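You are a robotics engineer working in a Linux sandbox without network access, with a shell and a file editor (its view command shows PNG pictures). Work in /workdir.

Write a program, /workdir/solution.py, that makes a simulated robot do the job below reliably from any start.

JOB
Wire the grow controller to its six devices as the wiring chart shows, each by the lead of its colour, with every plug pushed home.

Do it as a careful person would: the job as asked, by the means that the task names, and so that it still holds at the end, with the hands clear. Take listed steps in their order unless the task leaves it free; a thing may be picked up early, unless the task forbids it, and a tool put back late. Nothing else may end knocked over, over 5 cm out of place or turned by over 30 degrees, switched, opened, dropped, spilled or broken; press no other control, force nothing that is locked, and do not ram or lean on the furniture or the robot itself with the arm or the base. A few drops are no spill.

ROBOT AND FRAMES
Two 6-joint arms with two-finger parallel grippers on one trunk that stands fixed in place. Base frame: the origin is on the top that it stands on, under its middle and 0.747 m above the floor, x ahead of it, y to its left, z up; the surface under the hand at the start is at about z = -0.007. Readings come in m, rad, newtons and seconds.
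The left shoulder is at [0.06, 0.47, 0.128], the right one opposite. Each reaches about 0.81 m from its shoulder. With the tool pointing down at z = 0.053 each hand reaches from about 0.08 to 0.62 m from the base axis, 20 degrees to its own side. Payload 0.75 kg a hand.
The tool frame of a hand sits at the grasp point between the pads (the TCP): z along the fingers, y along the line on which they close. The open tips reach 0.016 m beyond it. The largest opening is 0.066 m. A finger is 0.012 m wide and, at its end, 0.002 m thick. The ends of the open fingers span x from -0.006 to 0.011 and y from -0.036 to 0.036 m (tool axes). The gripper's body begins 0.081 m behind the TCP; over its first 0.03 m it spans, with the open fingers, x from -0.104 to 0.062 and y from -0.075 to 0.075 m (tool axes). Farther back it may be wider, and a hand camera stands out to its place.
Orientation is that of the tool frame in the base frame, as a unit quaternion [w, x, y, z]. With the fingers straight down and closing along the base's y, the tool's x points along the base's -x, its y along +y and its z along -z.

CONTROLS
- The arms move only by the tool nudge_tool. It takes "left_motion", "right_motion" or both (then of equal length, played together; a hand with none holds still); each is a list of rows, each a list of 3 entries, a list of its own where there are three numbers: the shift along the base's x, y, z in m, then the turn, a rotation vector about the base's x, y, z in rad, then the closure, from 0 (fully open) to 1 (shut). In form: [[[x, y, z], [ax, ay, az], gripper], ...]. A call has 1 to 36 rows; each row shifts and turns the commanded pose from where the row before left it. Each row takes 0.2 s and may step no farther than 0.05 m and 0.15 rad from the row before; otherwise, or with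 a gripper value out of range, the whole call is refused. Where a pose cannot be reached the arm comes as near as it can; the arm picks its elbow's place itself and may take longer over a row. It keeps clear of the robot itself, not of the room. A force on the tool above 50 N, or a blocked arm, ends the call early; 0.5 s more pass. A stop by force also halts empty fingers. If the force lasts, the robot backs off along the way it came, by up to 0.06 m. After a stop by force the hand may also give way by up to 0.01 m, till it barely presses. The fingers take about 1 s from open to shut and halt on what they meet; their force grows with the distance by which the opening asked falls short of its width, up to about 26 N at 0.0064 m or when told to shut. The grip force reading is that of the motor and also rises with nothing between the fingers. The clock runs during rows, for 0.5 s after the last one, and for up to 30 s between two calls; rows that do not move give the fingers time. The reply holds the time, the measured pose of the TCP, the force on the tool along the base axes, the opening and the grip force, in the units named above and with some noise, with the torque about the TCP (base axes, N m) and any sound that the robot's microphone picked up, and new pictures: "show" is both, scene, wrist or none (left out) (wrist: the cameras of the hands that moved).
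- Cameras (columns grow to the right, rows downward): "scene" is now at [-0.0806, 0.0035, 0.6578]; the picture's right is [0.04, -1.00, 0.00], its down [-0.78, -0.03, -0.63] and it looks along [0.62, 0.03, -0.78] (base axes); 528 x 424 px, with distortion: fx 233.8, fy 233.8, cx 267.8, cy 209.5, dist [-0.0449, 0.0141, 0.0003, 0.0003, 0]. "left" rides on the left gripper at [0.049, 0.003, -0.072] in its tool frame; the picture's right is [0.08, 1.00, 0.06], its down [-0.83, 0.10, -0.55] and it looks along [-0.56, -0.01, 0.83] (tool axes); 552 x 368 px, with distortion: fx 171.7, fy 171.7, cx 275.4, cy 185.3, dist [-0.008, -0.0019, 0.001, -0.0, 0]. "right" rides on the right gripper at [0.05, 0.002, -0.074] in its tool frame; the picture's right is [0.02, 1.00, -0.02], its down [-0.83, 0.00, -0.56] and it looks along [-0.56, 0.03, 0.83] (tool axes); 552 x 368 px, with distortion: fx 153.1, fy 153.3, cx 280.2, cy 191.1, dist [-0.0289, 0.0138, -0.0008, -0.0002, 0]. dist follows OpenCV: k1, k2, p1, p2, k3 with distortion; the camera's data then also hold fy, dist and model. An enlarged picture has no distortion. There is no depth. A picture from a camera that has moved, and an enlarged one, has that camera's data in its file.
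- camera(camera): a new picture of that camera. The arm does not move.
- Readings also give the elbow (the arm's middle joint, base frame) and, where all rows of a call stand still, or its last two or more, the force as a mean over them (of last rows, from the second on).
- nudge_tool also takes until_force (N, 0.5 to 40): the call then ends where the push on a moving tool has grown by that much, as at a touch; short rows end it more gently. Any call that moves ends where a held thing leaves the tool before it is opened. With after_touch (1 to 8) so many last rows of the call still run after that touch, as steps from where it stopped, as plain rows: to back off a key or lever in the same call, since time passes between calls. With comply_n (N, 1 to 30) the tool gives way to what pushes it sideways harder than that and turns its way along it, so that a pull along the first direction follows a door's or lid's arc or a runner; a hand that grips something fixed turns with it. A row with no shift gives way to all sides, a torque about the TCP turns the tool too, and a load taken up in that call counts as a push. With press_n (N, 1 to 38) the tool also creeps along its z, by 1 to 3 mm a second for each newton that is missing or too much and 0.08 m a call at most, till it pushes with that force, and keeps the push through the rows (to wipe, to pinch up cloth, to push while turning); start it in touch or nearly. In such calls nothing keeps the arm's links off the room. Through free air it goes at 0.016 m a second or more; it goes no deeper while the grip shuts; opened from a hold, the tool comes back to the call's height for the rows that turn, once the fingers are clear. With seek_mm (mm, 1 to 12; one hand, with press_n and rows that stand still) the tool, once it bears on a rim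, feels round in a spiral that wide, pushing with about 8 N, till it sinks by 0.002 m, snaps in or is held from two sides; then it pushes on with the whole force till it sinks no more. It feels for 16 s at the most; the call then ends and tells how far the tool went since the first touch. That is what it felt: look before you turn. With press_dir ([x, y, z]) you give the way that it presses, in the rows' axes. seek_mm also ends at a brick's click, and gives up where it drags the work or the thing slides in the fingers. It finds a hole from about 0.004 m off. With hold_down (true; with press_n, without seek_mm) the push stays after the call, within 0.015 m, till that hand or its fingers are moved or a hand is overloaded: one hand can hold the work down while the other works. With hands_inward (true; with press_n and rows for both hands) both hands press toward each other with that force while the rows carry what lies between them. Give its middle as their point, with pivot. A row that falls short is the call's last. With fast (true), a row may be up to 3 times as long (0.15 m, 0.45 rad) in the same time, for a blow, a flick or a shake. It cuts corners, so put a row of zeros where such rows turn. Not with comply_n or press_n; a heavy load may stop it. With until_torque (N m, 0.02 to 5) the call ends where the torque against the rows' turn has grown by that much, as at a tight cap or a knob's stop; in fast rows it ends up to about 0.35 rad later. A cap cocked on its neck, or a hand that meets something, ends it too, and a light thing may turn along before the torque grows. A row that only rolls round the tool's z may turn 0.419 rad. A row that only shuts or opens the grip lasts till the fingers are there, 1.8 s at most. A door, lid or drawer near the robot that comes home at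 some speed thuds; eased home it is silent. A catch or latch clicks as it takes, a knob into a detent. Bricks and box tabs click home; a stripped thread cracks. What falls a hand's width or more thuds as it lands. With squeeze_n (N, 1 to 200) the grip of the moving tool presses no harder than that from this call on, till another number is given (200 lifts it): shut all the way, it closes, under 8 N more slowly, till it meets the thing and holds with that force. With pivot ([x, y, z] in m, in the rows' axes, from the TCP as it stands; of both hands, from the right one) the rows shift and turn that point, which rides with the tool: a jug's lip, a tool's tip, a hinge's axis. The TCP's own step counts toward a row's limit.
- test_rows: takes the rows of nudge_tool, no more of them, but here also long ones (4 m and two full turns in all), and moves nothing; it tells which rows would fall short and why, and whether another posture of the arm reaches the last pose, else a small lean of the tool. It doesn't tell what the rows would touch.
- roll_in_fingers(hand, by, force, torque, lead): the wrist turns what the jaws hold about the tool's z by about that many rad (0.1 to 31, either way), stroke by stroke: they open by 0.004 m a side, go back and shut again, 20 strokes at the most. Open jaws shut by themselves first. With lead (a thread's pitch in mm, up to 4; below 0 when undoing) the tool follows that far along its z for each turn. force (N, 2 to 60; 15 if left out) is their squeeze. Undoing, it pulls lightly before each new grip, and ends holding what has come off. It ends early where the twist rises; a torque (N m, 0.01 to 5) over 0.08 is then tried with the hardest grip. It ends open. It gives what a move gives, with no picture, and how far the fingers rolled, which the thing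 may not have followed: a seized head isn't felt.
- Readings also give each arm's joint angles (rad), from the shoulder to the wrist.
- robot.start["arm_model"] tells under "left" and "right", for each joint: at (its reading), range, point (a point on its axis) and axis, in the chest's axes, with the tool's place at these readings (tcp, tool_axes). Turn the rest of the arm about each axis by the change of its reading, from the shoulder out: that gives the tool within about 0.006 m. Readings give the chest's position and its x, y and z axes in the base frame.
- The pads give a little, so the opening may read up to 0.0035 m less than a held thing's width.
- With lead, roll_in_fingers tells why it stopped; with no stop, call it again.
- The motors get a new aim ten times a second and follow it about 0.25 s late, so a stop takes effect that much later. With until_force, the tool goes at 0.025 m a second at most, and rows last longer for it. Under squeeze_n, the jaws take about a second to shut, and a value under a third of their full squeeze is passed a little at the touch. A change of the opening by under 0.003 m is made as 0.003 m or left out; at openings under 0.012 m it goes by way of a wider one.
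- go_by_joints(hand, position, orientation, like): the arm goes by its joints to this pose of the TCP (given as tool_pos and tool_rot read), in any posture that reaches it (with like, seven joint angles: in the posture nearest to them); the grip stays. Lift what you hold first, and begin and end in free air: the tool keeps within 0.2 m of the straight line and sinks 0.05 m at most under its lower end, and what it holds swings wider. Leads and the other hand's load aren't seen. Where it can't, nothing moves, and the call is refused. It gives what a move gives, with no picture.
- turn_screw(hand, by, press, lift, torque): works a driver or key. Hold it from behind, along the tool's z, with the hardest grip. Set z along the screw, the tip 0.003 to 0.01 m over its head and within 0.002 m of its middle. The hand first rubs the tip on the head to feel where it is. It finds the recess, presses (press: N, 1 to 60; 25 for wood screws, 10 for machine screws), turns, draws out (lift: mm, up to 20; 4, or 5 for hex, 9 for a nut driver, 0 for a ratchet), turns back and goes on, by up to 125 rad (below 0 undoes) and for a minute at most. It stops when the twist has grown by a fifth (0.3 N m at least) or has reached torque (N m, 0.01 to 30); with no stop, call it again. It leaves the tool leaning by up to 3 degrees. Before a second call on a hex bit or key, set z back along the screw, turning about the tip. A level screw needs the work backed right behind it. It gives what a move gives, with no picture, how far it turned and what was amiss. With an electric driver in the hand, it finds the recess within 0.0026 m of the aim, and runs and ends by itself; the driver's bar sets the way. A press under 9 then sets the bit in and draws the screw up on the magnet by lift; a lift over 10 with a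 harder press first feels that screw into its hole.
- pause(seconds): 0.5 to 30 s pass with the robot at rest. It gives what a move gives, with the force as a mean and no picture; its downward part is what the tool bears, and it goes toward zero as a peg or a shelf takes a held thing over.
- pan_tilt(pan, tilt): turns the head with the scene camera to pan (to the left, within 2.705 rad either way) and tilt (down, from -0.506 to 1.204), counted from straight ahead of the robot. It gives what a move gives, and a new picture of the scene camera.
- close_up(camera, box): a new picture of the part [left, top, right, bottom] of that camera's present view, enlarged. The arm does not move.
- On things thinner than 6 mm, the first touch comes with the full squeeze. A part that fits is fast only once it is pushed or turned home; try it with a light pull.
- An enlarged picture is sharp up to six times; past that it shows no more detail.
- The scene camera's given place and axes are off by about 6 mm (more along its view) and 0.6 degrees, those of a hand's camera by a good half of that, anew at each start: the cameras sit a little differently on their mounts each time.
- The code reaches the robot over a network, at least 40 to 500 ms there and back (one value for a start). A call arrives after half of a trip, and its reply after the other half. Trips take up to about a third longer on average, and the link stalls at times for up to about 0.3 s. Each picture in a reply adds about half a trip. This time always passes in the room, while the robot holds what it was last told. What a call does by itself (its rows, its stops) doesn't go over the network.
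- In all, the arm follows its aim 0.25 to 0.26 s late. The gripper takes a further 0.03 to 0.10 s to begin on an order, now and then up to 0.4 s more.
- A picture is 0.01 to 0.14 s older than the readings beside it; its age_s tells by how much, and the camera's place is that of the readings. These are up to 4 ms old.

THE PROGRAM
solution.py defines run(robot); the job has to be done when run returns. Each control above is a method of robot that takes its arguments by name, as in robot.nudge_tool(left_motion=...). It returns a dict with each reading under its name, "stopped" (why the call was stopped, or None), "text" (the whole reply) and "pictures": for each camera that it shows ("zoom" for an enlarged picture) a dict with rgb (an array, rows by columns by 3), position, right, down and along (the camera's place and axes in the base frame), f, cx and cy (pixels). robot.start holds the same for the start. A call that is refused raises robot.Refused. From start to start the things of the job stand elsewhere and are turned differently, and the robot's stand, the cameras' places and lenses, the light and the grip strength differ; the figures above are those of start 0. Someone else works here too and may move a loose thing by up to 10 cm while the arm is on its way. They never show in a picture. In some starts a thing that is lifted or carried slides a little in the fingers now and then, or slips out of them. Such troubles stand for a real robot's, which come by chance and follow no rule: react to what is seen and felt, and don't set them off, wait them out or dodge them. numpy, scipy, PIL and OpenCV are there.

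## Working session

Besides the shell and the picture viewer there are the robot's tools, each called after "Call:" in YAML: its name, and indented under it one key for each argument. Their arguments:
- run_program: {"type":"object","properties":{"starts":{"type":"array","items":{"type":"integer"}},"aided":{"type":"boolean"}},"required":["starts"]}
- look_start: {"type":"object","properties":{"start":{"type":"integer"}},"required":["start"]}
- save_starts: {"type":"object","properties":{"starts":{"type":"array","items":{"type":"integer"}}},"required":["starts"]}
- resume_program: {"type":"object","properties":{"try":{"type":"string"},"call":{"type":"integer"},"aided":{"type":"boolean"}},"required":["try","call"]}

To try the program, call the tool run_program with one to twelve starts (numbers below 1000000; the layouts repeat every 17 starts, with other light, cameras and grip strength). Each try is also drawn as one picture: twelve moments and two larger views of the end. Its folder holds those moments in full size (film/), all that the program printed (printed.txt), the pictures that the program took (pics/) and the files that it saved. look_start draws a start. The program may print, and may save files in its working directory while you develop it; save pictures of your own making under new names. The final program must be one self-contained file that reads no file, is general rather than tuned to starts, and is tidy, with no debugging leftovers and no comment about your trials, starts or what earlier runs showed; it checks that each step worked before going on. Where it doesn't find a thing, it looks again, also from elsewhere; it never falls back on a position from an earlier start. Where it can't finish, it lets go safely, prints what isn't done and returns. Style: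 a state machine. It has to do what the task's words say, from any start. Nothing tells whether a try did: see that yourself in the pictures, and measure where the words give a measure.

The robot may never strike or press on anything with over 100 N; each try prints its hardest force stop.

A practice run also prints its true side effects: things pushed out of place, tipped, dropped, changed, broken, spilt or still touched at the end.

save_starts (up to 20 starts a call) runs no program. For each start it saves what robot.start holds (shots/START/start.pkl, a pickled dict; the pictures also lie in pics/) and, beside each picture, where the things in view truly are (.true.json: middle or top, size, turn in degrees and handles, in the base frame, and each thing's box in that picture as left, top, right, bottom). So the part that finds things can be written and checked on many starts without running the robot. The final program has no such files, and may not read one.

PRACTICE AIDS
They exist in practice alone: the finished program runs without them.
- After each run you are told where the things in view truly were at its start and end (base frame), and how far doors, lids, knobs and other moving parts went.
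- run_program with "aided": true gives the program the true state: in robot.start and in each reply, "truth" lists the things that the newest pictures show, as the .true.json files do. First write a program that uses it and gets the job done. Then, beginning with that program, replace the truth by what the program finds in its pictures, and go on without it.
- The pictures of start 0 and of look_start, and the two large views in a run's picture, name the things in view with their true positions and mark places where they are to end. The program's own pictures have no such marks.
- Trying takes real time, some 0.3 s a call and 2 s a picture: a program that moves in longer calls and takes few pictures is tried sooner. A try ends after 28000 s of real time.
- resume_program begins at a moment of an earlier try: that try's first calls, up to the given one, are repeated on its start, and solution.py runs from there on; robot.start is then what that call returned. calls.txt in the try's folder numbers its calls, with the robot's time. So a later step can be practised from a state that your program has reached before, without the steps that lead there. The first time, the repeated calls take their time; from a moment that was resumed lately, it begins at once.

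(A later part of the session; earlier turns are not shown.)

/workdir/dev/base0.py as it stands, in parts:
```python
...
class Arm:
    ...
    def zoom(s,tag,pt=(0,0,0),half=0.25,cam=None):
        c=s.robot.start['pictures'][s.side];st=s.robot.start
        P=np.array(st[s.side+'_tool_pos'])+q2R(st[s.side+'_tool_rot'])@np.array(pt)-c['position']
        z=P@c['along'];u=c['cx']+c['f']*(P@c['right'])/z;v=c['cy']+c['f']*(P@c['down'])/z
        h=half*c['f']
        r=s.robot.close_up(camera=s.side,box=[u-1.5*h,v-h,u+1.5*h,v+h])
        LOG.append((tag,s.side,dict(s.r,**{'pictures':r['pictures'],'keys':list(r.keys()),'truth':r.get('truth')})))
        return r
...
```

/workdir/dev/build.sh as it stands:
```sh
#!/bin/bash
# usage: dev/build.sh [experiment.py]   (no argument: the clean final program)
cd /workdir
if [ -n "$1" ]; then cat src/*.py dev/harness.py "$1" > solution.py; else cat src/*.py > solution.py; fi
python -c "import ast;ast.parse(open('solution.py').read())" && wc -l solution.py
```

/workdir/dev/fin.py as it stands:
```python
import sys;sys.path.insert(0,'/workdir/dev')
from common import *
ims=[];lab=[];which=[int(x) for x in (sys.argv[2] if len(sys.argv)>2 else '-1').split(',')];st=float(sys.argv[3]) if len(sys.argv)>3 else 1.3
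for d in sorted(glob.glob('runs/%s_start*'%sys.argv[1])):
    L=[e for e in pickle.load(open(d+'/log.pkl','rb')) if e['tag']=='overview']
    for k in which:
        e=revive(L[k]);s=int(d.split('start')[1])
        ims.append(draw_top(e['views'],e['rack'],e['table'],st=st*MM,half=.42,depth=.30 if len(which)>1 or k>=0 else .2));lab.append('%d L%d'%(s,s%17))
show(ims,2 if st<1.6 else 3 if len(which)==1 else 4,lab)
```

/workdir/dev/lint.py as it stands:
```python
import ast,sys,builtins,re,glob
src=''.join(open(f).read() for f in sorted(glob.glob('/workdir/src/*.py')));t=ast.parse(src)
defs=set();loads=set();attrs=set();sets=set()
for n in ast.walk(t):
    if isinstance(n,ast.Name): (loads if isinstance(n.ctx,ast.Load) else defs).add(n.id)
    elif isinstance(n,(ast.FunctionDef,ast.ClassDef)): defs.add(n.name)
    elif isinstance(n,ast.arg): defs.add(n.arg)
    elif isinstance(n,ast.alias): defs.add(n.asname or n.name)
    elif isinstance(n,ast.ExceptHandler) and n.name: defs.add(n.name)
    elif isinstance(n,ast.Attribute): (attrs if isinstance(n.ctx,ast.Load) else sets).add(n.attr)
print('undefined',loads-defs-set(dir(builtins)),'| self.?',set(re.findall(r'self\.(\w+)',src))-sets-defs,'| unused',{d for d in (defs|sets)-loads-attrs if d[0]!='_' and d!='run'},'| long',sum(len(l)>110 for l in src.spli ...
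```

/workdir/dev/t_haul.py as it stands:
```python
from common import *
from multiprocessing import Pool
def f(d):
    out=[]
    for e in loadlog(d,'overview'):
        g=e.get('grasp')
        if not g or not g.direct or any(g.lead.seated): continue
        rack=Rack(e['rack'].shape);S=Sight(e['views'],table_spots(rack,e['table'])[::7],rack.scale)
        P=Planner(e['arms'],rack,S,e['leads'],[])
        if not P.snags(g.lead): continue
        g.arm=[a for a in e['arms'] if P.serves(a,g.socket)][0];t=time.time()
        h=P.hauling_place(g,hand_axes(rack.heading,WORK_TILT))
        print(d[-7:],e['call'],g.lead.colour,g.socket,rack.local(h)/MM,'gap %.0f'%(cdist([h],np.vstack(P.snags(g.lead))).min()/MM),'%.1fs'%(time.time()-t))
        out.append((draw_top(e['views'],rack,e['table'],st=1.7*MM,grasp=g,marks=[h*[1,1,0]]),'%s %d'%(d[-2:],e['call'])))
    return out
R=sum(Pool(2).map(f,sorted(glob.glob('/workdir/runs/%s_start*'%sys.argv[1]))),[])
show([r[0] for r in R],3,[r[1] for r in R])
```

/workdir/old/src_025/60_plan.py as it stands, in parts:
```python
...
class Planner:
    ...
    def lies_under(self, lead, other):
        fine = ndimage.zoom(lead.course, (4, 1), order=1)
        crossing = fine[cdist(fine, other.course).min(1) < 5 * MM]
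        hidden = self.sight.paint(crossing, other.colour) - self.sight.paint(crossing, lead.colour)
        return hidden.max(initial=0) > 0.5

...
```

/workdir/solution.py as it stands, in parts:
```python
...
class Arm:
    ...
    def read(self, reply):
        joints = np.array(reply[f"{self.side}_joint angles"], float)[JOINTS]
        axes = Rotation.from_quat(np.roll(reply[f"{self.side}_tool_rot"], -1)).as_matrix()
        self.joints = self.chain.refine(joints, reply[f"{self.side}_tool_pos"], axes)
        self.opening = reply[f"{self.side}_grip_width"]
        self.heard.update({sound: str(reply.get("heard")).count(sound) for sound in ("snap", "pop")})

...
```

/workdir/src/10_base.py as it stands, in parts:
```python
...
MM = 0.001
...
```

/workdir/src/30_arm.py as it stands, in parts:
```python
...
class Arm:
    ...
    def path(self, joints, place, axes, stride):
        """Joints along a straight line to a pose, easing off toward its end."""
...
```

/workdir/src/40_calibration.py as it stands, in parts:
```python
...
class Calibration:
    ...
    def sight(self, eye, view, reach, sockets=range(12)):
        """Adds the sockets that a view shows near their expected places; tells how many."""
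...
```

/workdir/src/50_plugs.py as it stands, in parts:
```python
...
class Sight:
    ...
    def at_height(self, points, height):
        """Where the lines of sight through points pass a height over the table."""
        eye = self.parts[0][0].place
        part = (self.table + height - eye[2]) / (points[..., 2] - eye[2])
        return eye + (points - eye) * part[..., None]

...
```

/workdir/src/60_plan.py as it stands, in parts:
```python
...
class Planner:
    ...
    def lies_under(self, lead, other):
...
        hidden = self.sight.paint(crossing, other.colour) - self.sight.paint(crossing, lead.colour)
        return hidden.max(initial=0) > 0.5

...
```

View /workdir/dev/m.png

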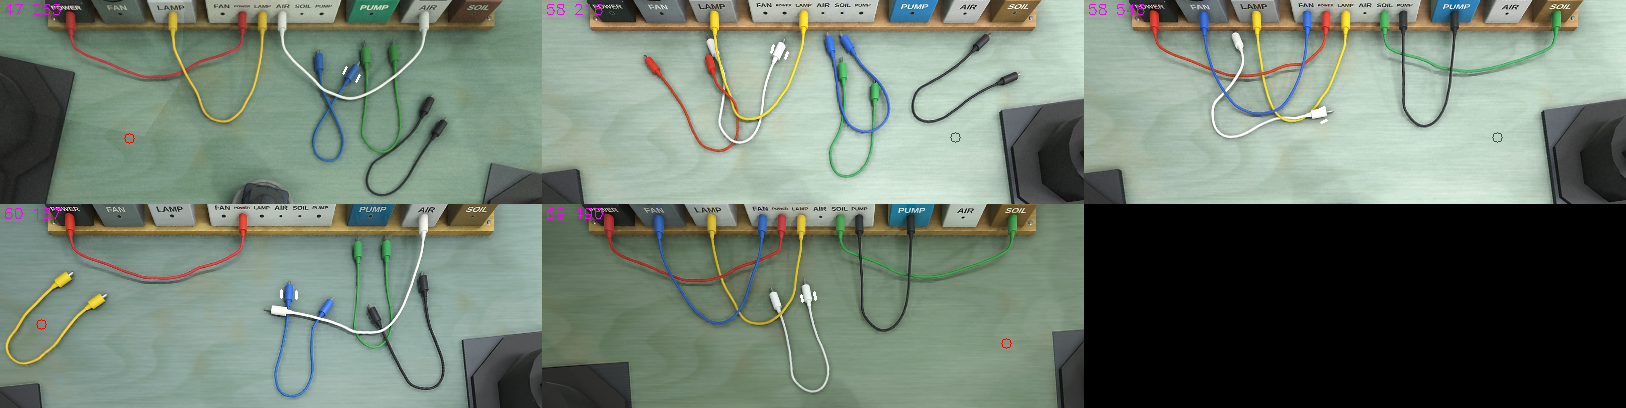

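```bash
cd /workdir && cat > /tmp/e.py <<'E'
import sys;sys.path.insert(0,'/workdir/dev');from ed import *
P='src/60_plan.py'
sub(P,'''        fine = ndimage.zoom(lead.course, (4, 1), order=1)
        crossing = fine[cdist(fine, other.course).min(1) < 5 * MM]
''','''        fine = ndimage.zoom(self.sight.at_height(lead.course, 0), (4, 1), order=1)
        crossing = fine[cdist(fine, self.sight.at_height(other.course, 0)).min(1) < 5 * MM]
''')
E
python /tmp/e.py; python dev/t_haul.py 025; python dev/t_haul.py 024
```

```text
start55 519 blue 7 [-160.  240.  230.] gap 363 0.0s
start60 187 blue 7 [-160.  390.   80.] gap 441 0.0s
start69 490 white 10 [-190. -330.  230.] gap 438 0.0s
start47 484 blue 7 [-190.  240.  230.] gap 412 0.0s
start48 344 white 10 [-190. -330.   80.] gap 439 0.0s
start53 356 white 10 [-130. -390.  130.] gap 435 0.0s
start53 381 white 10 [-130. -390.  130.] gap 435 0.0s
start54 132 white 10 [-160. -240.  230.] gap 385 0.0s
start54 249 blue 7 [-190.  390.   80.] gap 438 0.0s
start57 498 white 10 [-190. -270.  230.] gap 391 0.0s
```

View /workdir/dev/m.png

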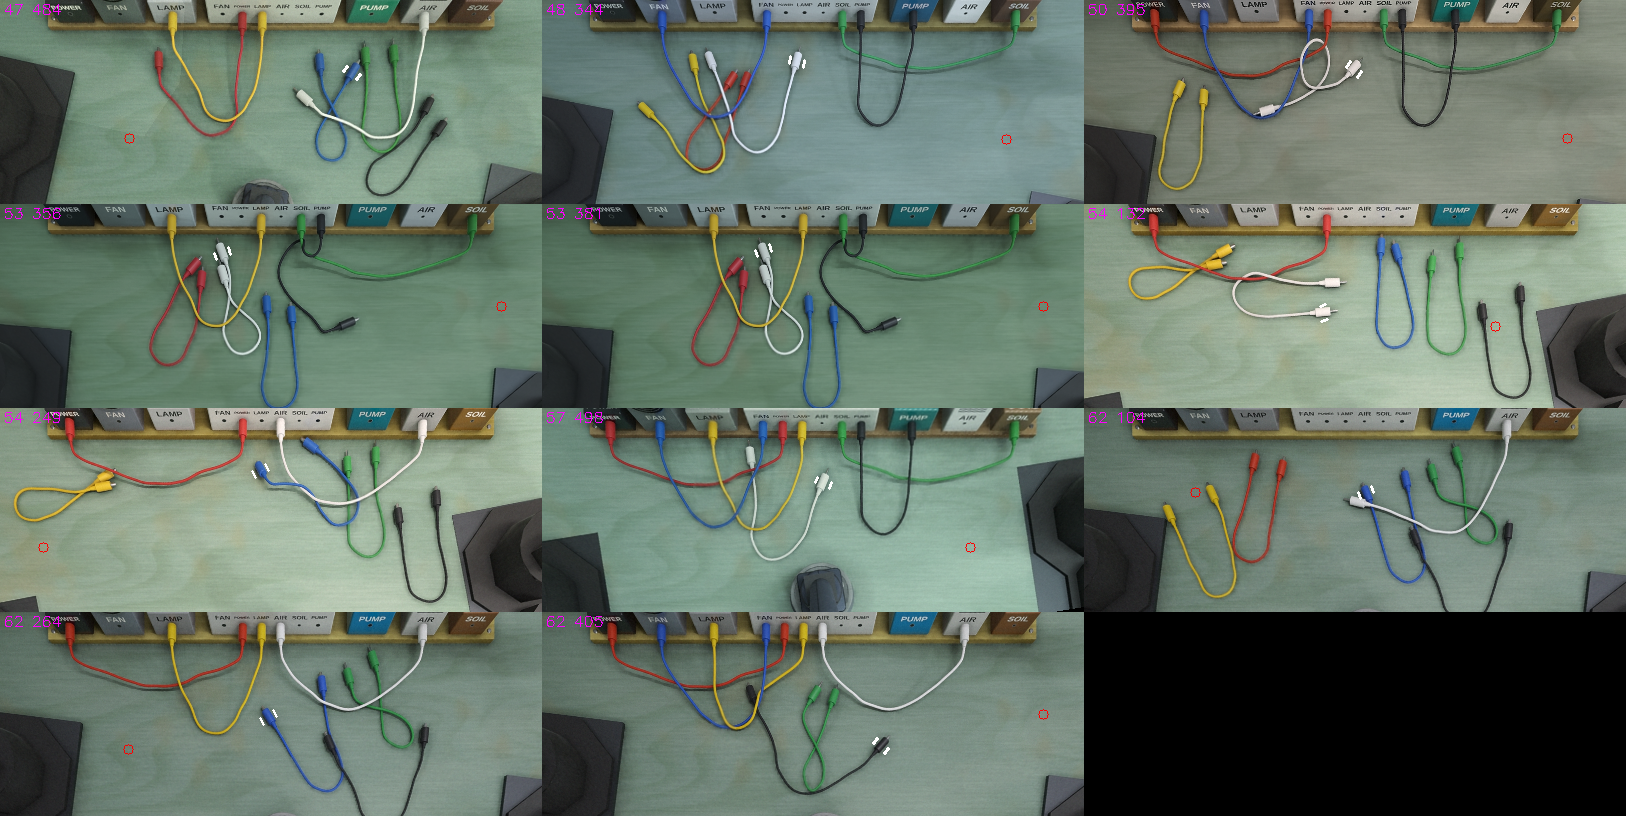

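```bash
cd /workdir && python dev/lint.py; dev/build.sh dev/e_job.py && python -c "import ast;ast.parse(open('solution.py').read())" && cat dev/t_smoke.py | head -40
```

```text
undefined set() | self.? set() | unused {'grip_behind', 'shake_off', 'back_off', 'enter', 'let_go', 'carry', 'choose', 'shove_home', 'press_home', 'approach', 'regrip', 'calibrate', 'pick', 'haul', 'survey', 'lay_down', 'put_back'} | long 1
2097 solution.py
from common import *
V=revive(pickle.load(open('/tmp/hv.pkl','rb')));eye=np.array([-.08,.003,.658]);t=time.time()
for e in V[::6]+[e for e in V if not e.get('found')]:
    rack=Rack(e['rack'].shape);p=e['plug'];v=e['view']
    spots=table_spots(rack,e['table']);spots=spots[np.linalg.norm((spots-p.middle)[:,:2],axis=1)<.1]
    S=Sight([v],spots[~hidden_by_hand(e['arm'],v,spots,2*MM)],rack.scale)
    if not S.parts: continue
    f=S.find_again(p,eye)
    if f is None or not e.get('found') or f.score<.6: print(e['run'],e['call'],p.colour,f and ((f.middle-p.middle)/MM,round(f.score,2)))
print(time.time()-t)
for e in loadlog('/workdir/runs/024_start56','overview')[10:16]+loadlog('/workdir/runs/024_start55','overview')[20:24]:
    rack=Rack(e['rack'].shape);S=Sight(e['views'],table_spots(rack,e['table']),rack.scale)
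    leads=[find_lead(S,rack,c,WIRING[c],e['seated']) for c in WIRING];P=Planner(e['arms'],rack,S,leads,[e['grasp']]*0)
    order=P.order([l for l in leads if not all(l.seated)],Counter());g,c=P.next_grasp(order,True)
    print(e['call'],g.arm.side,g.lead.colour,g.socket,'%.1f'%g.cost,g.direct,g.draw,rack.local(P.resting_places(g,order)[0])/MM,[S.stand_out(seated_plug(rack,c,s)) is not None for c in WIRING for s in WIRING[c] if s in e['seated']].count(False))
```

Call:
run_program:
  starts: [67,71,80,85,70,74,79,65,81,76,75,73]

```text
start 67: the program ran to its end; ended at 720 s after 443 calls; force stops 2, the hardest at 50 N; side effects: none; picture: runs/026_start67/film.png
truly, at the start (base frame, m): red lead middle [0.152, 0.158, -0.005]; red plug middle [0.256, 0.185, -0.002], turned -84.0 degrees; red plug middle [0.243, 0.135, -0.002], turned -84.0 degrees; blue lead middle [0.237, -0.033, -0.006]; blue plug middle [0.308, 0.018, -0.002], turned -76.0 degrees; blue plug middle [0.34, -0.003, -0.002], turned -65.0 degrees; yellow lead middle [0.151, 0.316, -0.006]; yellow plug middle [0.251, 0.334, -0.002], turned -105.0 degrees; yellow plug middle [0.243, 0.29, -0.002], turned -85.0 degrees; black lead middle [0.247, -0.287, -0.006]; black plug middle [0.302, -0.187, -0.002], turned -43.0 degrees; black plug middle [0.345, -0.271, -0.002], turned -51.0 degrees; white lead middle [0.251, 0.128, -0.006]; white plug middle [0.351, 0.142, -0.002], turned -96.0 degrees; white plug middle [0.347, 0.094, -0.002], turned -96.0 degrees; green lead middle [0.298, -0.171, -0.006]
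truly, at the end (base frame, m): red lead middle [0.307, 0.228, 0.015]; red plug middle [0.343, 0.374, 0.027], turned -80.0 degrees; red plug middle [0.383, 0.098, 0.027], turned -83.0 degrees; blue lead middle [0.278, 0.199, 0.012]; blue plug middle [0.353, 0.295, 0.027], turned -81.0 degrees; blue plug middle [0.379, 0.127, 0.027], turned -81.0 degrees; yellow lead middle [0.288, 0.124, 0.009]; yellow plug middle [0.367, 0.211, 0.027], turned -81.0 degrees; yellow plug middle [0.388, 0.068, 0.027], turned -82.0 degrees; black lead middle [0.314, -0.075, 0.009]; black plug middle [0.401, -0.021, 0.027], turned -81.0 degrees; black plug middle [0.413, -0.105, 0.027], turned -81.0 degrees; white lead middle [0.333, -0.087, 0.016]; white plug middle [0.394, 0.038, 0.027], turned -81.0 degrees; white plug middle [0.427, -0.189, 0.027], turned -83.0 degrees; green lead middle [0.366, -0.138, 0.014]
home 12 troubles 0 calls 443

start 71: the program ran to its end; ended at 961 s after 524 calls; force stops 0; side effects: none; picture: runs/026_start71/film.png
truly, at the start (base frame, m): red lead middle [0.225, 0.113, 0.003]; red plug middle [0.326, 0.109, 0.006], turned -105.0 degrees; red plug middle [0.311, 0.062, 0.006], turned -107.0 degrees; blue lead middle [0.219, -0.123, 0.002]; blue plug middle [0.321, -0.122, 0.006], turned -104.0 degrees; blue plug middle [0.308, -0.147, 0.006], turned -85.0 degrees; yellow lead middle [0.344, 0.241, 0.002]; yellow plug middle [0.346, 0.156, 0.006], turned -179.0 degrees; yellow plug middle [0.365, 0.139, 0.006], turned -163.0 degrees; black lead middle [0.165, -0.27, 0.003]; black plug middle [0.267, -0.31, 0.006], turned -121.0 degrees; black plug middle [0.216, -0.345, 0.006], turned -119.0 degrees; white lead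 middle [0.179, 0.066, 0.003]; white plug middle [0.269, 0.029, 0.006], turned -129.0 degrees; white plug middle [0.248, -0.016, 0.006], turned -127.0 degrees; green lead middle [0.188, -0.211, 0.002]
truly, at the end (base frame, m): red lead middle [0.326, 0.11, 0.022]; red plug middle [0.408, 0.236, 0.036], turned -98.0 degrees; red plug middle [0.355, -0.037, 0.036], turned -104.0 degrees; blue lead middle [0.29, 0.092, 0.017]; blue plug middle [0.392, 0.158, 0.036], turned -100.0 degrees; blue plug middle [0.361, -0.007, 0.036], turned -102.0 degrees; yellow lead middle [0.289, 0.016, 0.026]; yellow plug middle [0.35, -0.067, 0.036], turned -102.0 degrees; yellow plug middle [0.377, 0.075, 0.036], turned -100.0 degrees; black lead middle [0.232, -0.178, 0.017]; black plug middle [0.332, -0.156, 0.036], turned -101.0 degrees; black plug middle [0.316, -0.239, 0.036], turned -101.0 degrees; white lead middle [0.248, -0.193, 0.024]; white plug middle [0.346, -0.098, 0.036], turned -100.0 degrees; white plug middle [0.301, -0.323, 0.036], turned -102.0 degrees; green lead middle [0.26, -0.254, 0.024]
home 12 troubles 1 calls 524

start 80: the program ran to its end; ended at 1126 s after 625 calls; force stops 0; side effects: none; picture: runs/026_start80/film.png
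truly, at the start (base frame, m): red lead middle [0.233, 0.055, 0.001]; red plug middle [0.336, 0.073, 0.004], turned -94.0 degrees; red plug middle [0.323, 0.014, 0.004], turned -109.0 degrees; blue lead middle [0.119, -0.069, -0.001]; blue plug middle [0.221, -0.095, 0.004], turned -119.0 degrees; blue plug middle [0.194, -0.123, 0.004], turned -106.0 degrees; yellow lead middle [0.194, 0.232, -0.001]; yellow plug middle [0.297, 0.214, 0.004], turned -92.0 degrees; yellow plug middle [0.228, 0.131, 0.004], turned -178.0 degrees; black lead middle [0.104, -0.281, 0.002]; black plug middle [0.199, -0.315, 0.004], turned -120.0 degrees; black plug middle [0.171, -0.353, 0.004], turned -122.0 degrees; white lead middle [0.218, -0.005, 0.001]; white plug middle [0.32, -0.045, 0.004], turned -120.0 degrees; white plug middle [0.288, -0.061, 0.004], turned -107.0 degrees; green lead middle [0.101, -0.255, 0.0]
truly, at the end (base frame, m): red lead middle [0.325, 0.086, 0.019]; red plug middle [0.41, 0.21, 0.034], turned -99.0 degrees; red plug middle [0.356, -0.062, 0.033], turned -103.0 degrees; blue lead middle [0.29, 0.068, 0.014]; blue plug middle [0.393, 0.133, 0.033], turned -101.0 degrees; blue plug middle [0.362, -0.031, 0.033], turned -101.0 degrees; yellow lead middle [0.276, -0.006, 0.014]; yellow plug middle [0.378, 0.049, 0.033], turned -102.0 degrees; yellow plug middle [0.35, -0.092, 0.034], turned -102.0 degrees; black lead middle [0.272, -0.253, 0.015]; black plug middle [0.316, -0.265, 0.034], turned -100.0 degrees; black plug middle [0.332, -0.184, 0.034], turned 79.0 degrees; white lead middle [0.25, -0.22, 0.015]; white plug middle [0.346, -0.124, 0.034], turned -101.0 degrees; white plug middle [0.301, -0.348, 0.034], turned -102.0 degrees; green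 lead middle [0.261, -0.281, 0.018]
home 12 troubles 5 calls 625

start 85: the program ran to its end; ended at 819 s after 490 calls; force stops 0; side effects: none; picture: runs/026_start85/film.png
truly, at the start (base frame, m): red lead middle [0.207, 0.208, -0.004]; red plug middle [0.291, 0.205, 0.0], turned -122.0 degrees; red plug middle [0.308, 0.167, 0.0], turned -103.0 degrees; blue lead middle [0.286, -0.073, -0.003]; blue plug middle [0.392, -0.015, 0.0], turned -71.0 degrees; blue plug middle [0.369, -0.122, 0.0], turned -96.0 degrees; yellow lead middle [0.249, 0.367, -0.004]; yellow plug middle [0.337, 0.303, 0.0], turned -138.0 degrees; yellow plug middle [0.29, 0.291, 0.0], turned -130.0 degrees; black lead middle [0.359, -0.282, -0.004]; black plug middle [0.441, -0.217, 0.0], turned -62.0 degrees; black plug middle [0.439, -0.245, 0.0], turned -41.0 degrees; white lead middle [0.296, 0.056, -0.004]; white plug middle [0.388, 0.079, 0.0], turned -99.0 degrees; white plug middle [0.399, 0.032, 0.0], turned -89.0 degrees; green lead middle [0.328, -0.122, -0.004]
truly, at the end (base frame, m): red lead middle [0.36, 0.185, 0.022]; red plug middle [0.404, 0.331, 0.029], turned -83.0 degrees; red plug middle [0.434, 0.054, 0.029], turned -87.0 degrees; blue lead middle [0.345, 0.176, 0.014]; blue plug middle [0.411, 0.252, 0.029], turned -84.0 degrees; blue plug middle [0.431, 0.083, 0.029], turned -83.0 degrees; yellow lead middle [0.339, 0.083, 0.017]; yellow plug middle [0.422, 0.167, 0.03], turned -83.0 degrees; yellow plug middle [0.437, 0.023, 0.029], turned -85.0 degrees; black lead middle [0.359, -0.118, 0.01]; black plug middle [0.447, -0.066, 0.029], turned -83.0 degrees; black plug middle [0.456, -0.151, 0.029], turned -84.0 degrees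; white lead middle [0.377, -0.13, 0.017]; white plug middle [0.442, -0.007, 0.029], turned -84.0 degrees; white plug middle [0.466, -0.235, 0.03], turned -85.0 degrees; green lead middle [0.404, -0.179, 0.022]
home 12 troubles 0 calls 490

start 70: the program ran to its end; ended at 825 s after 518 calls; force stops 0; side effects: none; picture: runs/026_start70/film.png
truly, at the start (base frame, m): red lead middle [0.189, 0.184, -0.002]; red plug middle [0.292, 0.164, 0.002], turned -124.0 degrees; red plug middle [0.271, 0.148, 0.002], turned -89.0 degrees; blue lead middle [0.216, 0.029, -0.002]; blue plug middle [0.322, 0.005, 0.002], turned -113.0 degrees; blue plug middle [0.281, -0.043, 0.002], turned -121.0 degrees; yellow lead middle [0.167, 0.283, -0.002]; yellow plug middle [0.268, 0.335, 0.002], turned -71.0 degrees; yellow plug middle [0.259, 0.255, 0.002], turned -79.0 degrees; black lead middle [0.136, -0.188, -0.002]; black plug middle [0.236, -0.179, 0.002], turned -97.0 degrees; black plug middle [0.229, -0.226, 0.002], turned -98.0 degrees; white lead middle [0.225, 0.088, 0.0]; white plug middle [0.331, 0.091, 0.002], turned -83.0 degrees; white plug middle [0.306, 0.111, 0.002], turned -77.0 degrees; green lead middle [0.196, -0.156, -0.001]
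truly, at the end (base frame, m): red lead middle [0.277, 0.215, 0.026]; red plug middle [0.325, 0.36, 0.033], turned -84.0 degrees; red plug middle [0.349, 0.085, 0.033], turned -85.0 degrees; blue lead middle [0.25, 0.196, 0.014]; blue plug middle [0.332, 0.281, 0.032], turned -85.0 degrees; blue plug middle [0.346, 0.117, 0.033], turned -86.0 degrees; yellow lead middle [0.259, 0.143, 0.015]; yellow plug middle [0.339, 0.197, 0.032], turned -86.0 degrees; yellow plug middle [0.351, 0.054, 0.033], turned -87.0 degrees; black lead middle [0.312, -0.046, 0.019]; black plug middle [0.36, -0.043, 0.033], turned -84.0 degrees; black plug middle [0.367, -0.122, 0.032], turned -80.0 degrees; white lead middle [0.29, -0.102, 0.013]; white plug middle [0.357, 0.021, 0.032], turned -84.0 degrees; white plug middle [0.377, -0.206, 0.033], turned -86.0 degrees; green lead middle [0.316, -0.153, 0.018]
home 12 troubles 2 calls 518

start 74: the program ran to its end; ended at 948 s after 521 calls; force stops 0; side effects: none; picture: runs/026_start74/film.png
truly, at the start (base frame, m): red lead middle [0.055, 0.151, 0.004]; red plug middle [0.164, 0.166, 0.007], turned -85.0 degrees; red plug middle [0.135, 0.092, 0.007], turned -106.0 degrees; blue lead middle [0.084, -0.085, 0.003]; blue plug middle [0.174, -0.073, 0.007], turned -104.0 degrees; blue plug middle [0.189, -0.097, 0.007], turned -83.0 degrees; yellow lead middle [0.184, 0.315, 0.004]; yellow plug middle [0.269, 0.292, 0.007], turned -86.0 degrees; yellow plug middle [0.284, 0.308, 0.007], turned -107.0 degrees; black lead middle [0.078, -0.285, 0.003]; black plug middle [0.152, -0.235, 0.007], turned -86.0 degrees; black plug middle [0.194, -0.304, 0.007], turned -90.0 degrees; white lead middle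 [0.135, 0.098, 0.003]; white plug middle [0.256, 0.088, 0.007], turned -110.0 degrees; white plug middle [0.191, 0.023, 0.007], turned -113.0 degrees; green lead middle [0.119, -0.231, 0.004]
truly, at the end (base frame, m): red lead middle [0.233, 0.167, 0.024]; red plug middle [0.312, 0.295, 0.037], turned -98.0 degrees; red plug middle [0.269, 0.022, 0.038], turned -100.0 degrees; blue lead middle [0.198, 0.149, 0.02]; blue plug middle [0.299, 0.217, 0.037], turned -98.0 degrees; blue plug middle [0.274, 0.053, 0.038], turned -99.0 degrees; yellow lead middle [0.185, 0.073, 0.017]; yellow plug middle [0.286, 0.133, 0.037], turned -99.0 degrees; yellow plug middle [0.264, -0.009, 0.037], turned -100.0 degrees; black lead middle [0.191, -0.181, 0.031]; black plug middle [0.249, -0.104, 0.037], turned -96.0 degrees; black plug middle [0.235, -0.184, 0.037], turned -96.0 degrees; white lead middle [0.167, -0.144, 0.02]; white plug middle [0.261, -0.041, 0.037], turned -99.0 degrees; white plug middle [0.225, -0.267, 0.037], turned -100.0 degrees; green lead middle [0.192, -0.199, 0.035]
home 12 troubles 1 calls 521

start 79: the program ran to its end; ended at 842 s after 486 calls; force stops 0; side effects: none; picture: runs/026_start79/film.png
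truly, at the start (base frame, m): red lead middle [0.181, 0.212, -0.005]; red plug middle [0.281, 0.225, -0.001], turned -96.0 degrees; red plug middle [0.276, 0.178, -0.001], turned -96.0 degrees; blue lead middle [0.183, -0.052, -0.005]; blue plug middle [0.273, 0.011, -0.001], turned -64.0 degrees; blue plug middle [0.263, -0.029, -0.001], turned -49.0 degrees; yellow lead middle [0.112, 0.278, -0.005]; yellow plug middle [0.177, 0.357, -0.001], turned -60.0 degrees; yellow plug middle [0.219, 0.289, -0.001], turned -58.0 degrees; black lead middle [0.112, -0.157, -0.004]; black plug middle [0.19, -0.067, -0.001], turned -77.0 degrees; black plug middle [0.216, -0.217, -0.001], turned -89.0 degrees; white lead middle [0.188, 0.121, -0.005]; white plug middle [0.258, 0.131, -0.001], turned -116.0 degrees; white plug middle [0.304, 0.12, -0.001], turned -75.0 degrees; green lead middle [0.244, -0.148, -0.004]
truly, at the end (base frame, m): red lead middle [0.258, 0.237, 0.017]; red plug middle [0.298, 0.382, 0.028], turned -81.0 degrees; red plug middle [0.332, 0.105, 0.028], turned -84.0 degrees; blue lead middle [0.233, 0.194, 0.013]; blue plug middle [0.306, 0.302, 0.029], turned -80.0 degrees; blue plug middle [0.328, 0.134, 0.029], turned -81.0 degrees; yellow lead middle [0.237, 0.142, 0.013]; yellow plug middle [0.318, 0.219, 0.028], turned -83.0 degrees; yellow plug middle [0.336, 0.075, 0.028], turned -85.0 degrees; black lead middle [0.259, -0.072, 0.01]; black plug middle [0.347, -0.016, 0.028], turned -83.0 degrees; black plug middle [0.357, -0.1, 0.028], turned -81.0 degrees; white lead middle [0.277, -0.078, 0.017]; white plug middle [0.341, 0.045, 0.028], turned -82.0 degrees; white plug middle [0.369, -0.183, 0.028], turned -84.0 degrees; green lead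 middle [0.308, -0.131, 0.018]
home 12 troubles 1 calls 486

start 65: the program ran to its end; ended at 975 s after 545 calls; force stops 1, the hardest at 52 N; side effects: none; picture: runs/026_start65/film.png
truly, at the start (base frame, m): red lead middle [0.162, 0.188, 0.002]; red plug middle [0.253, 0.175, 0.005], turned -113.0 degrees; red plug middle [0.257, 0.15, 0.004], turned -100.0 degrees; blue lead middle [0.215, -0.03, 0.0]; blue plug middle [0.301, 0.001, 0.004], turned -84.0 degrees; blue plug middle [0.317, -0.02, 0.004], turned -77.0 degrees; yellow lead middle [0.153, 0.212, 0.003]; yellow plug middle [0.177, 0.306, 0.004], turned -33.0 degrees; yellow plug middle [0.27, 0.241, 0.004], turned -68.0 degrees; black lead middle [0.274, -0.234, 0.0]; black plug middle [0.342, -0.157, 0.004], turned -62.0 degrees; black plug middle [0.386, -0.253, 0.004], turned -89.0 degrees; white lead middle [0.233, 0.079, 0.0]; white plug middle [0.328, 0.114, 0.004], turned -85.0 degrees; white plug middle [0.333, 0.068, 0.004], turned -82.0 degrees; green lead middle [0.197, -0.127, 0.0]
truly, at the end (base frame, m): red lead middle [0.269, 0.22, 0.028]; red plug middle [0.296, 0.371, 0.034], turned -75.0 degrees; red plug middle [0.35, 0.097, 0.034], turned -79.0 degrees; blue lead middle [0.273, 0.176, 0.021]; blue plug middle [0.311, 0.293, 0.034], turned -78.0 degrees; blue plug middle [0.344, 0.127, 0.033], turned -77.0 degrees; yellow lead middle [0.264, 0.146, 0.029]; yellow plug middle [0.329, 0.21, 0.034], turned -79.0 degrees; yellow plug middle [0.356, 0.068, 0.034], turned -80.0 degrees; black lead middle [0.289, -0.082, 0.017]; black plug middle [0.373, -0.021, 0.034], turned -78.0 degrees; black plug middle [0.389, -0.104, 0.034], turned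 -78.0 degrees; white lead middle [0.308, -0.089, 0.024]; white plug middle [0.364, 0.038, 0.034], turned -78.0 degrees; white plug middle [0.406, -0.187, 0.034], turned -80.0 degrees; green lead middle [0.342, -0.138, 0.024]
home 12 troubles 2 calls 545

start 81: the program ran to its end; ended at 895 s after 507 calls; force stops 0; side effects: none; picture: runs/026_start81/film.png
truly, at the start (base frame, m): red lead middle [0.141, 0.174, -0.001]; red plug middle [0.238, 0.203, 0.003], turned -88.0 degrees; red plug middle [0.24, 0.155, 0.003], turned -88.0 degrees; blue lead middle [0.181, -0.025, 0.001]; blue plug middle [0.287, -0.014, 0.003], turned -84.0 degrees; blue plug middle [0.264, -0.081, 0.003], turned -109.0 degrees; yellow lead middle [0.04, 0.191, -0.001]; yellow plug middle [0.073, 0.281, 0.003], turned -41.0 degrees; yellow plug middle [0.143, 0.239, 0.003], turned -63.0 degrees; black lead middle [0.134, -0.206, -0.001]; black plug middle [0.238, -0.234, 0.003], turned -104.0 degrees; black plug middle [0.204, -0.262, 0.003], turned -113.0 degrees; white lead middle [0.159, 0.014, -0.001]; white plug middle [0.227, 0.07, 0.003], turned -65.0 degrees; white plug middle [0.252, 0.071, 0.003], turned -45.0 degrees; green lead middle [0.21, -0.162, -0.001]
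truly, at the end (base frame, m): red lead middle [0.204, 0.22, 0.019]; red plug middle [0.232, 0.367, 0.034], turned -76.0 degrees; red plug middle [0.291, 0.097, 0.034], turned -80.0 degrees; blue lead middle [0.181, 0.188, 0.015]; blue plug middle [0.284, 0.128, 0.034], turned 103.0 degrees; blue plug middle [0.249, 0.289, 0.034], turned 102.0 degrees; yellow lead middle [0.194, 0.115, 0.016]; yellow plug middle [0.267, 0.206, 0.034], turned -80.0 degrees; yellow plug middle [0.298, 0.066, 0.034], turned -79.0 degrees; black lead middle [0.233, -0.086, 0.016]; black plug middle [0.319, -0.028, 0.034], turned -77.0 degrees; black plug middle [0.336, -0.107, 0.034], turned -77.0 degrees; white lead middle [0.256, -0.092, 0.015]; white plug middle [0.307, 0.034, 0.034], turned -77.0 degrees; white plug middle [0.356, -0.189, 0.034], turned -78.0 degrees; green lead middle [0.287, -0.145, 0.024]
home 12 troubles 2 calls 507

start 76: the program ran to its end; ended at 1187 s after 596 calls; force stops 1, the hardest at 50 N; side effects: none; picture: runs/026_start76/film.png
truly, at the start (base frame, m): red lead middle [0.318, 0.277, -0.005]; red plug middle [0.427, 0.222, -0.003], turned -138.0 degrees; red plug middle [0.331, 0.184, -0.003], turned -131.0 degrees; blue lead middle [0.271, 0.024, -0.007]; blue plug middle [0.36, -0.023, -0.003], turned -132.0 degrees; blue plug middle [0.329, -0.059, -0.003], turned -132.0 degrees; yellow lead middle [0.289, 0.302, -0.007]; yellow plug middle [0.393, 0.332, -0.003], turned -95.0 degrees; yellow plug middle [0.375, 0.235, -0.003], turned -105.0 degrees; black lead middle [0.198, -0.256, -0.007]; black plug middle [0.273, -0.232, -0.003], turned -96.0 degrees; black plug middle [0.31, -0.246, -0.003], turned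 -80.0 degrees; white lead middle [0.263, 0.146, -0.007]; white plug middle [0.334, 0.067, -0.003], turned -151.0 degrees; white plug middle [0.309, 0.065, -0.003], turned -134.0 degrees; green lead middle [0.135, -0.04, -0.007]
truly, at the end (base frame, m): red lead middle [0.378, 0.209, 0.019]; red plug middle [0.47, 0.329, 0.028], turned -101.0 degrees; red plug middle [0.406, 0.062, 0.028], turned -107.0 degrees; blue lead middle [0.346, 0.192, 0.008]; blue plug middle [0.452, 0.252, 0.028], turned -103.0 degrees; blue plug middle [0.414, 0.092, 0.028], turned -104.0 degrees; yellow lead middle [0.325, 0.123, 0.011]; yellow plug middle [0.432, 0.17, 0.028], turned -105.0 degrees; yellow plug middle [0.397, 0.03, 0.028], turned -104.0 degrees; black lead middle [0.273, -0.08, 0.01]; black plug middle [0.376, -0.063, 0.028], turned -103.0 degrees; black plug middle [0.357, -0.141, 0.028], turned -102.0 degrees; white lead middle [0.291, -0.095, 0.009]; white plug middle [0.393, -0.002, 0.028], turned -103.0 degrees; white plug middle [0.339, -0.224, 0.028], turned -104.0 degrees; green lead middle [0.296, -0.153, 0.018]
home 12 troubles 0 calls 596

start 75: the program ran to its end; ended at 1328 s after 752 calls; force stops 2, the hardest at 50 N; side effects: none; picture: runs/026_start75/film.png
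truly, at the start (base frame, m): red lead middle [0.166, 0.101, -0.007]; red plug middle [0.267, 0.084, -0.003], turned -113.0 degrees; red plug middle [0.243, 0.039, -0.003], turned -109.0 degrees; blue lead middle [0.225, -0.129, -0.002]; blue plug middle [0.317, -0.09, -0.003], turned -84.0 degrees; blue plug middle [0.315, -0.12, -0.003], turned -64.0 degrees; yellow lead middle [0.235, 0.24, -0.007]; yellow plug middle [0.294, 0.169, -0.003], turned -167.0 degrees; yellow plug middle [0.264, 0.149, -0.003], turned -174.0 degrees; black lead middle [0.21, -0.277, -0.007]; black plug middle [0.286, -0.345, -0.003], turned -144.0 degrees; black plug middle [0.219, -0.383, -0.003], turned -164.0 degrees; white lead middle [0.24, -0.043, -0.007]; white plug middle [0.317, 0.025, -0.003], turned -41.0 degrees; white plug middle [0.333, -0.018, -0.003], turned -62.0 degrees; green lead middle [0.155, -0.106, -0.007]
truly, at the end (base frame, m): red lead middle [0.305, 0.126, 0.021]; red plug middle [0.385, 0.256, 0.028], turned -95.0 degrees; red plug middle [0.347, -0.018, 0.028], turned -101.0 degrees; blue lead middle [0.277, 0.095, 0.024]; blue plug middle [0.374, 0.177, 0.027], turned -97.0 degrees; blue plug middle [0.352, 0.012, 0.028], turned -99.0 degrees; yellow lead middle [0.271, 0.043, 0.021]; yellow plug middle [0.363, 0.093, 0.027], turned -97.0 degrees; yellow plug middle [0.343, -0.049, 0.027], turned -101.0 degrees; black lead middle [0.232, -0.168, 0.008]; black plug middle [0.331, -0.142, 0.027], turned -97.0 degrees; black plug middle [0.319, -0.224, 0.027], turned -98.0 degrees; white lead middle [0.272, -0.198, 0.017]; white plug middle [0.341, -0.081, 0.028], turned -97.0 degrees; white plug middle [0.309, -0.308, 0.028], turned 82.0 degrees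; green lead middle [0.265, -0.24, 0.01]
home 12 troubles 6 calls 752

start 73: the program ran to its end; ended at 739 s after 454 calls; force stops 0; side effects: none; picture: runs/026_start73/film.png
truly, at the start (base frame, m): red lead middle [0.23, 0.02, -0.004]; red plug middle [0.272, 0.11, -0.002], turned -40.0 degrees; red plug middle [0.323, 0.07, -0.002], turned -54.0 degrees; blue lead middle [0.218, -0.09, -0.006]; blue plug middle [0.333, -0.063, -0.002], turned -85.0 degrees; blue plug middle [0.275, -0.18, -0.002], turned -138.0 degrees; yellow lead middle [0.294, 0.234, -0.006]; yellow plug middle [0.346, 0.169, -0.002], turned -170.0 degrees; yellow plug middle [0.324, 0.126, -0.002], turned -154.0 degrees; black lead middle [0.133, -0.246, -0.006]; black plug middle [0.23, -0.299, -0.002], turned -145.0 degrees; black plug middle [0.176, -0.322, -0.002], turned -138.0 degrees; white lead middle [0.254, -0.003, -0.006]; white plug middle [0.359, 0.003, -0.002], turned -116.0 degrees; white plug middle [0.339, -0.04, -0.002], turned -116.0 degrees; green lead middle [0.157, -0.173, -0.006]
truly, at the end (base frame, m): red lead middle [0.347, 0.091, 0.017]; red plug middle [0.428, 0.218, 0.028], turned -100.0 degrees; red plug middle [0.376, -0.056, 0.028], turned -101.0 degrees; blue lead middle [0.31, 0.072, 0.01]; blue plug middle [0.412, 0.14, 0.028], turned -100.0 degrees; blue plug middle [0.382, -0.026, 0.028], turned -101.0 degrees; yellow lead middle [0.293, 0.002, 0.014]; yellow plug middle [0.397, 0.056, 0.029], turned -100.0 degrees; yellow plug middle [0.37, -0.086, 0.028], turned -101.0 degrees; black lead middle [0.252, -0.214, 0.01]; black plug middle [0.353, -0.176, 0.028], turned -100.0 degrees; black plug middle [0.337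, -0.258, 0.028], turned -100.0 degrees; white lead middle [0.268, -0.218, 0.017]; white plug middle [0.367, -0.116, 0.028], turned -100.0 degrees; white plug middle [0.323, -0.342, 0.028], turned -101.0 degrees; green lead middle [0.281, -0.274, 0.017]
home 12 troubles 0 calls 454
```

```bash
cd /workdir && cp -r src old/src_026; python dev/sum.py 026 -a | grep -E "^==|!|DRAW|haul" | grep -vE "^[0-9]+ [LR] \S+ \([-0-9 ]+\) h\S+ c\S+: w\S+( [0-9]+N/[0-9.]+!)$" | cut -c1-200; python dev/fin.py 026 -1 1.3
```

```text
== 026_start65 L14 HOME 12 calls 545 real 1419 sim 972.9 picks 17 clear 2 snaps 12
103 L blu1>0 (102 44) h-65 c1.1: w-1.2..>~~~~~~~~~ !press_home@135 blue plug has not snapped . grip_behind~~ 17N/33.0! shove_home
231 R bla0>5 (122 -194) h14 c0.1: w-1.7 !carry@242 black plug has slid in fin lay(121 -134)
326 R whi1>10 (64 -12) h-26 c0.1: w-1.5 haul...>.> 14N/13.2
452 L red0>6 (175 -6) h-100 c1.3: w-1.2..>~ !press_home@474 red plug has not snapped i. grip_behind~~~ !STOP~ !shove_home@491 red plug has not snapped i
== 026_start67 L16 HOME 12 calls 443 real 1020 sim 719.7 picks 15 clear 1 snaps 12
253 R whi1>10 (58 -14) h-23 c0.1: w-1.3 haul..> 10N/12.1
282 R whi0>3 (227 -183) h112 c0.1: w-0.9.> !STOP~ !STOP~~~ 8N/12.1
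401 L blu1>0 (166 74) h-74 c3.2 DRAW: w4.8
== 026_start70 L2 HOME 12 calls 518 real 1252 sim 824.7 picks 18 clear 0 snaps 12
318 L whi1>10 (60 79) h-15 c4.9 DRAW: w3.7
333 L red0>6 (67 132) h-38 c1.2: w-1.2 !STOP !thud@341 !carry@341 left arm was stopped: stop
349 L red0>6 (62 190) h5 c0.3: w-1.4 !carry@358 red plug has slid in finge lay(60 281)
471 R whi0>3 (89 -158) h48 c3.3 DRAW: !STOP w3.7
== 026_start71 L3 HOME 12 calls 524 real 1360 sim 958.9 picks 19 clear 1 snaps 12
132 L whi1>10 (145 47) h-90 c2.1 VIA: w-1.0 lay(148 -70) !thud@144
150 L whi1>10 (134 -35) h-48 c3.1 DRAW: w4.8
165 R whi1>10 (154 -12) h-52 c0.1: w-1.4 haul.> !enter@183 white plug does not find i back_off lay(150 -67) !thud@191
196 L yel1>2 (36 220) h-65 c4.2 DRAW: w3.8
366 L yel0>8 (89 175) h68 c4.4 DRAW: w3.5
== 026_start73 L5 HOME 12 calls 454 real 1035 sim 738.7 picks 16 clear 2 snaps 12
412 L blu1>0 (125 30) h-84 c3.8 DRAW: w3.5
== 026_start74 L6 HOME 12 calls 521 real 2093 sim 946.4 picks 17 clear 4 snaps 12
329 R gre1>11 (31 -109) h17 c0.1: w-0.9...> !press_home@348 green plug has not snapped !grip_behind@349 green plug not in its sock w12.9~~~~~~ back_off lay(54 -190)
403 R whi1>10 (73 30) h-17 c0.1: w-1.2 haul...>..> 10N/12.9
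== 026_start75 L7 HOME 12 calls 752 real 2129 sim 1326.7 picks 27 clear 6 snaps 12
163 R gre1>11 (112 -106) h-5 c0.1: w-1.3.>~~~ !press_home@187 green plug has not snapped. grip_behind 8N/10.9 shove_home
268 R bla0>5 (20 -293) h-51 c4.0 VIA: !STOP !pick@275 right arm was stopped: sto w-8.8
283 R bla0>5 (20 -292) h-54 c5.2 DRAW: w2.1
298 R whi1>10 (29 44) h36 c0.1: w-1.5 haul.>~~~~~~~~ !press_home@327 white plug has not snapped !grip_behind@328 white plug not in its sock w12.3~ back_off lay(63 -14)
343 R whi1>10 (83 -7) h62 c0.1: !pick@350 did not get white plug alo w-3.8
358 R whi1>10 (90 -2) h81 c1.4: w-1.3.>.>.>.>...>...>.>.> !enter@421 white plug does not find i back_off lay(114 -80)
482 L red1>1 (79 160) h26 c4.1 DRAW: !STOP w3.6
588 R bla0>5 (21 -294) h-50 c6.1 DRAW: !STOP w3.6
661 R whi1>10 (79 135) h76 c16.4: w-1.3 !STOP !carry@669 right arm was stopped: sto !STOP !lay_down@670 right arm was stopped: sto put_back
680 L whi1>10 (90 144) h67 c4.2 DRAW: w3.2
== 026_start76 L8 HOME 12 calls 596 real 1664 sim 1183.7 picks 17 clear 2 snaps 12
252 L gre1>11 (134 -146) h-67 c3.1 DRAW: w5.2
473 L yel1>2 (83 209) h-2 c3.8 DRAW: w3.7
488 L yel1>2 (148 213) h-14 c0.2: w-1.1...>.>...>~~~~ !press_home@529 yellow plug has not snappe. grip_behind !STOP~~ 15N/32.3! shove_home
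== 026_start79 L11 HOME 12 calls 486 real 1213 sim 841.2 picks 16 clear 1 snaps 12
288 L gre1>11 (32 -56) h-64 c3.4 DRAW: !STOP !draw@295 left arm was stopped: stop w3.6
303 L gre1>11 (26 -46) h-46 c4.7 DRAW: w3.6
349 R bla1>9 (195 -162) h-75 c0.1: w-1.2 haul...> 8N/7.3!
409 L whi1>10 (119 77) h35 c3.2 DRAW: w3.6
== 026_start80 L12 HOME 12 calls 625 real 1551 sim 1124.8 picks 21 clear 0 snaps 12
112 R bla0>5 (161 -281) h-128 c2.5 VIA: !pick@120 did not get black plug alo w-8.6
128 R bla0>5 (161 -281) h-128 c3.1 DRAW: w2.6
177 R bla1>9 (117 -304) h-118 c2.5 VIA: !pick@184 did not get black plug alo w-9.0
192 R bla1>9 (117 -304) h-118 c4.2 VIA: !pick@199 did not get black plug alo w-8.3
207 R bla1>9 (117 -304) h-118 c4.6 DRAW: w3.3
222 R bla1>9 (132 -287) h-130 c3.9 VIA: !pick@229 did not get black plug alo w-8.6
295 L red0>6 (113 81) h75 c0.1: w-1.1 haul.>..>~ 12N/8.1
333 L red1>1 (151 192) h-45 c0.1: w-1.4..>...>...>.>~~~~ !press_home@381 red plug has not snapped i !grip_behind@382 red plug not in its socket w12.5 back_off lay(102 142)
578 R bla1>9 (145 -302) h-135 c4.2 DRAW: w12.5
== 026_start81 L13 HOME 12 calls 507 real 1258 sim 893.8 picks 16 clear 0 snaps 12
56 L whi1>10 (58 30) h33 c3.1 DRAW: w4.6
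243 L yel0>8 (169 223) h92 c2.8 VIA: w-1.5 lay(142 168) !thud@255
298 L blu0>7 (75 -137) h-32 c0.1: w-1.4 haul..>...> 12N/9.6
337 L blu1>0 (336 186) h-170 c0.1: !STOP !approach@338 left arm was stopped: stop
345 L blu1>0 (336 186) h-170 c1.7: !STOP !approach@346 left arm was stopped: stop
== 026_start85 L0 HOME 12 calls 490 real 1167 sim 817.6 picks 15 clear 3 snaps 12
```

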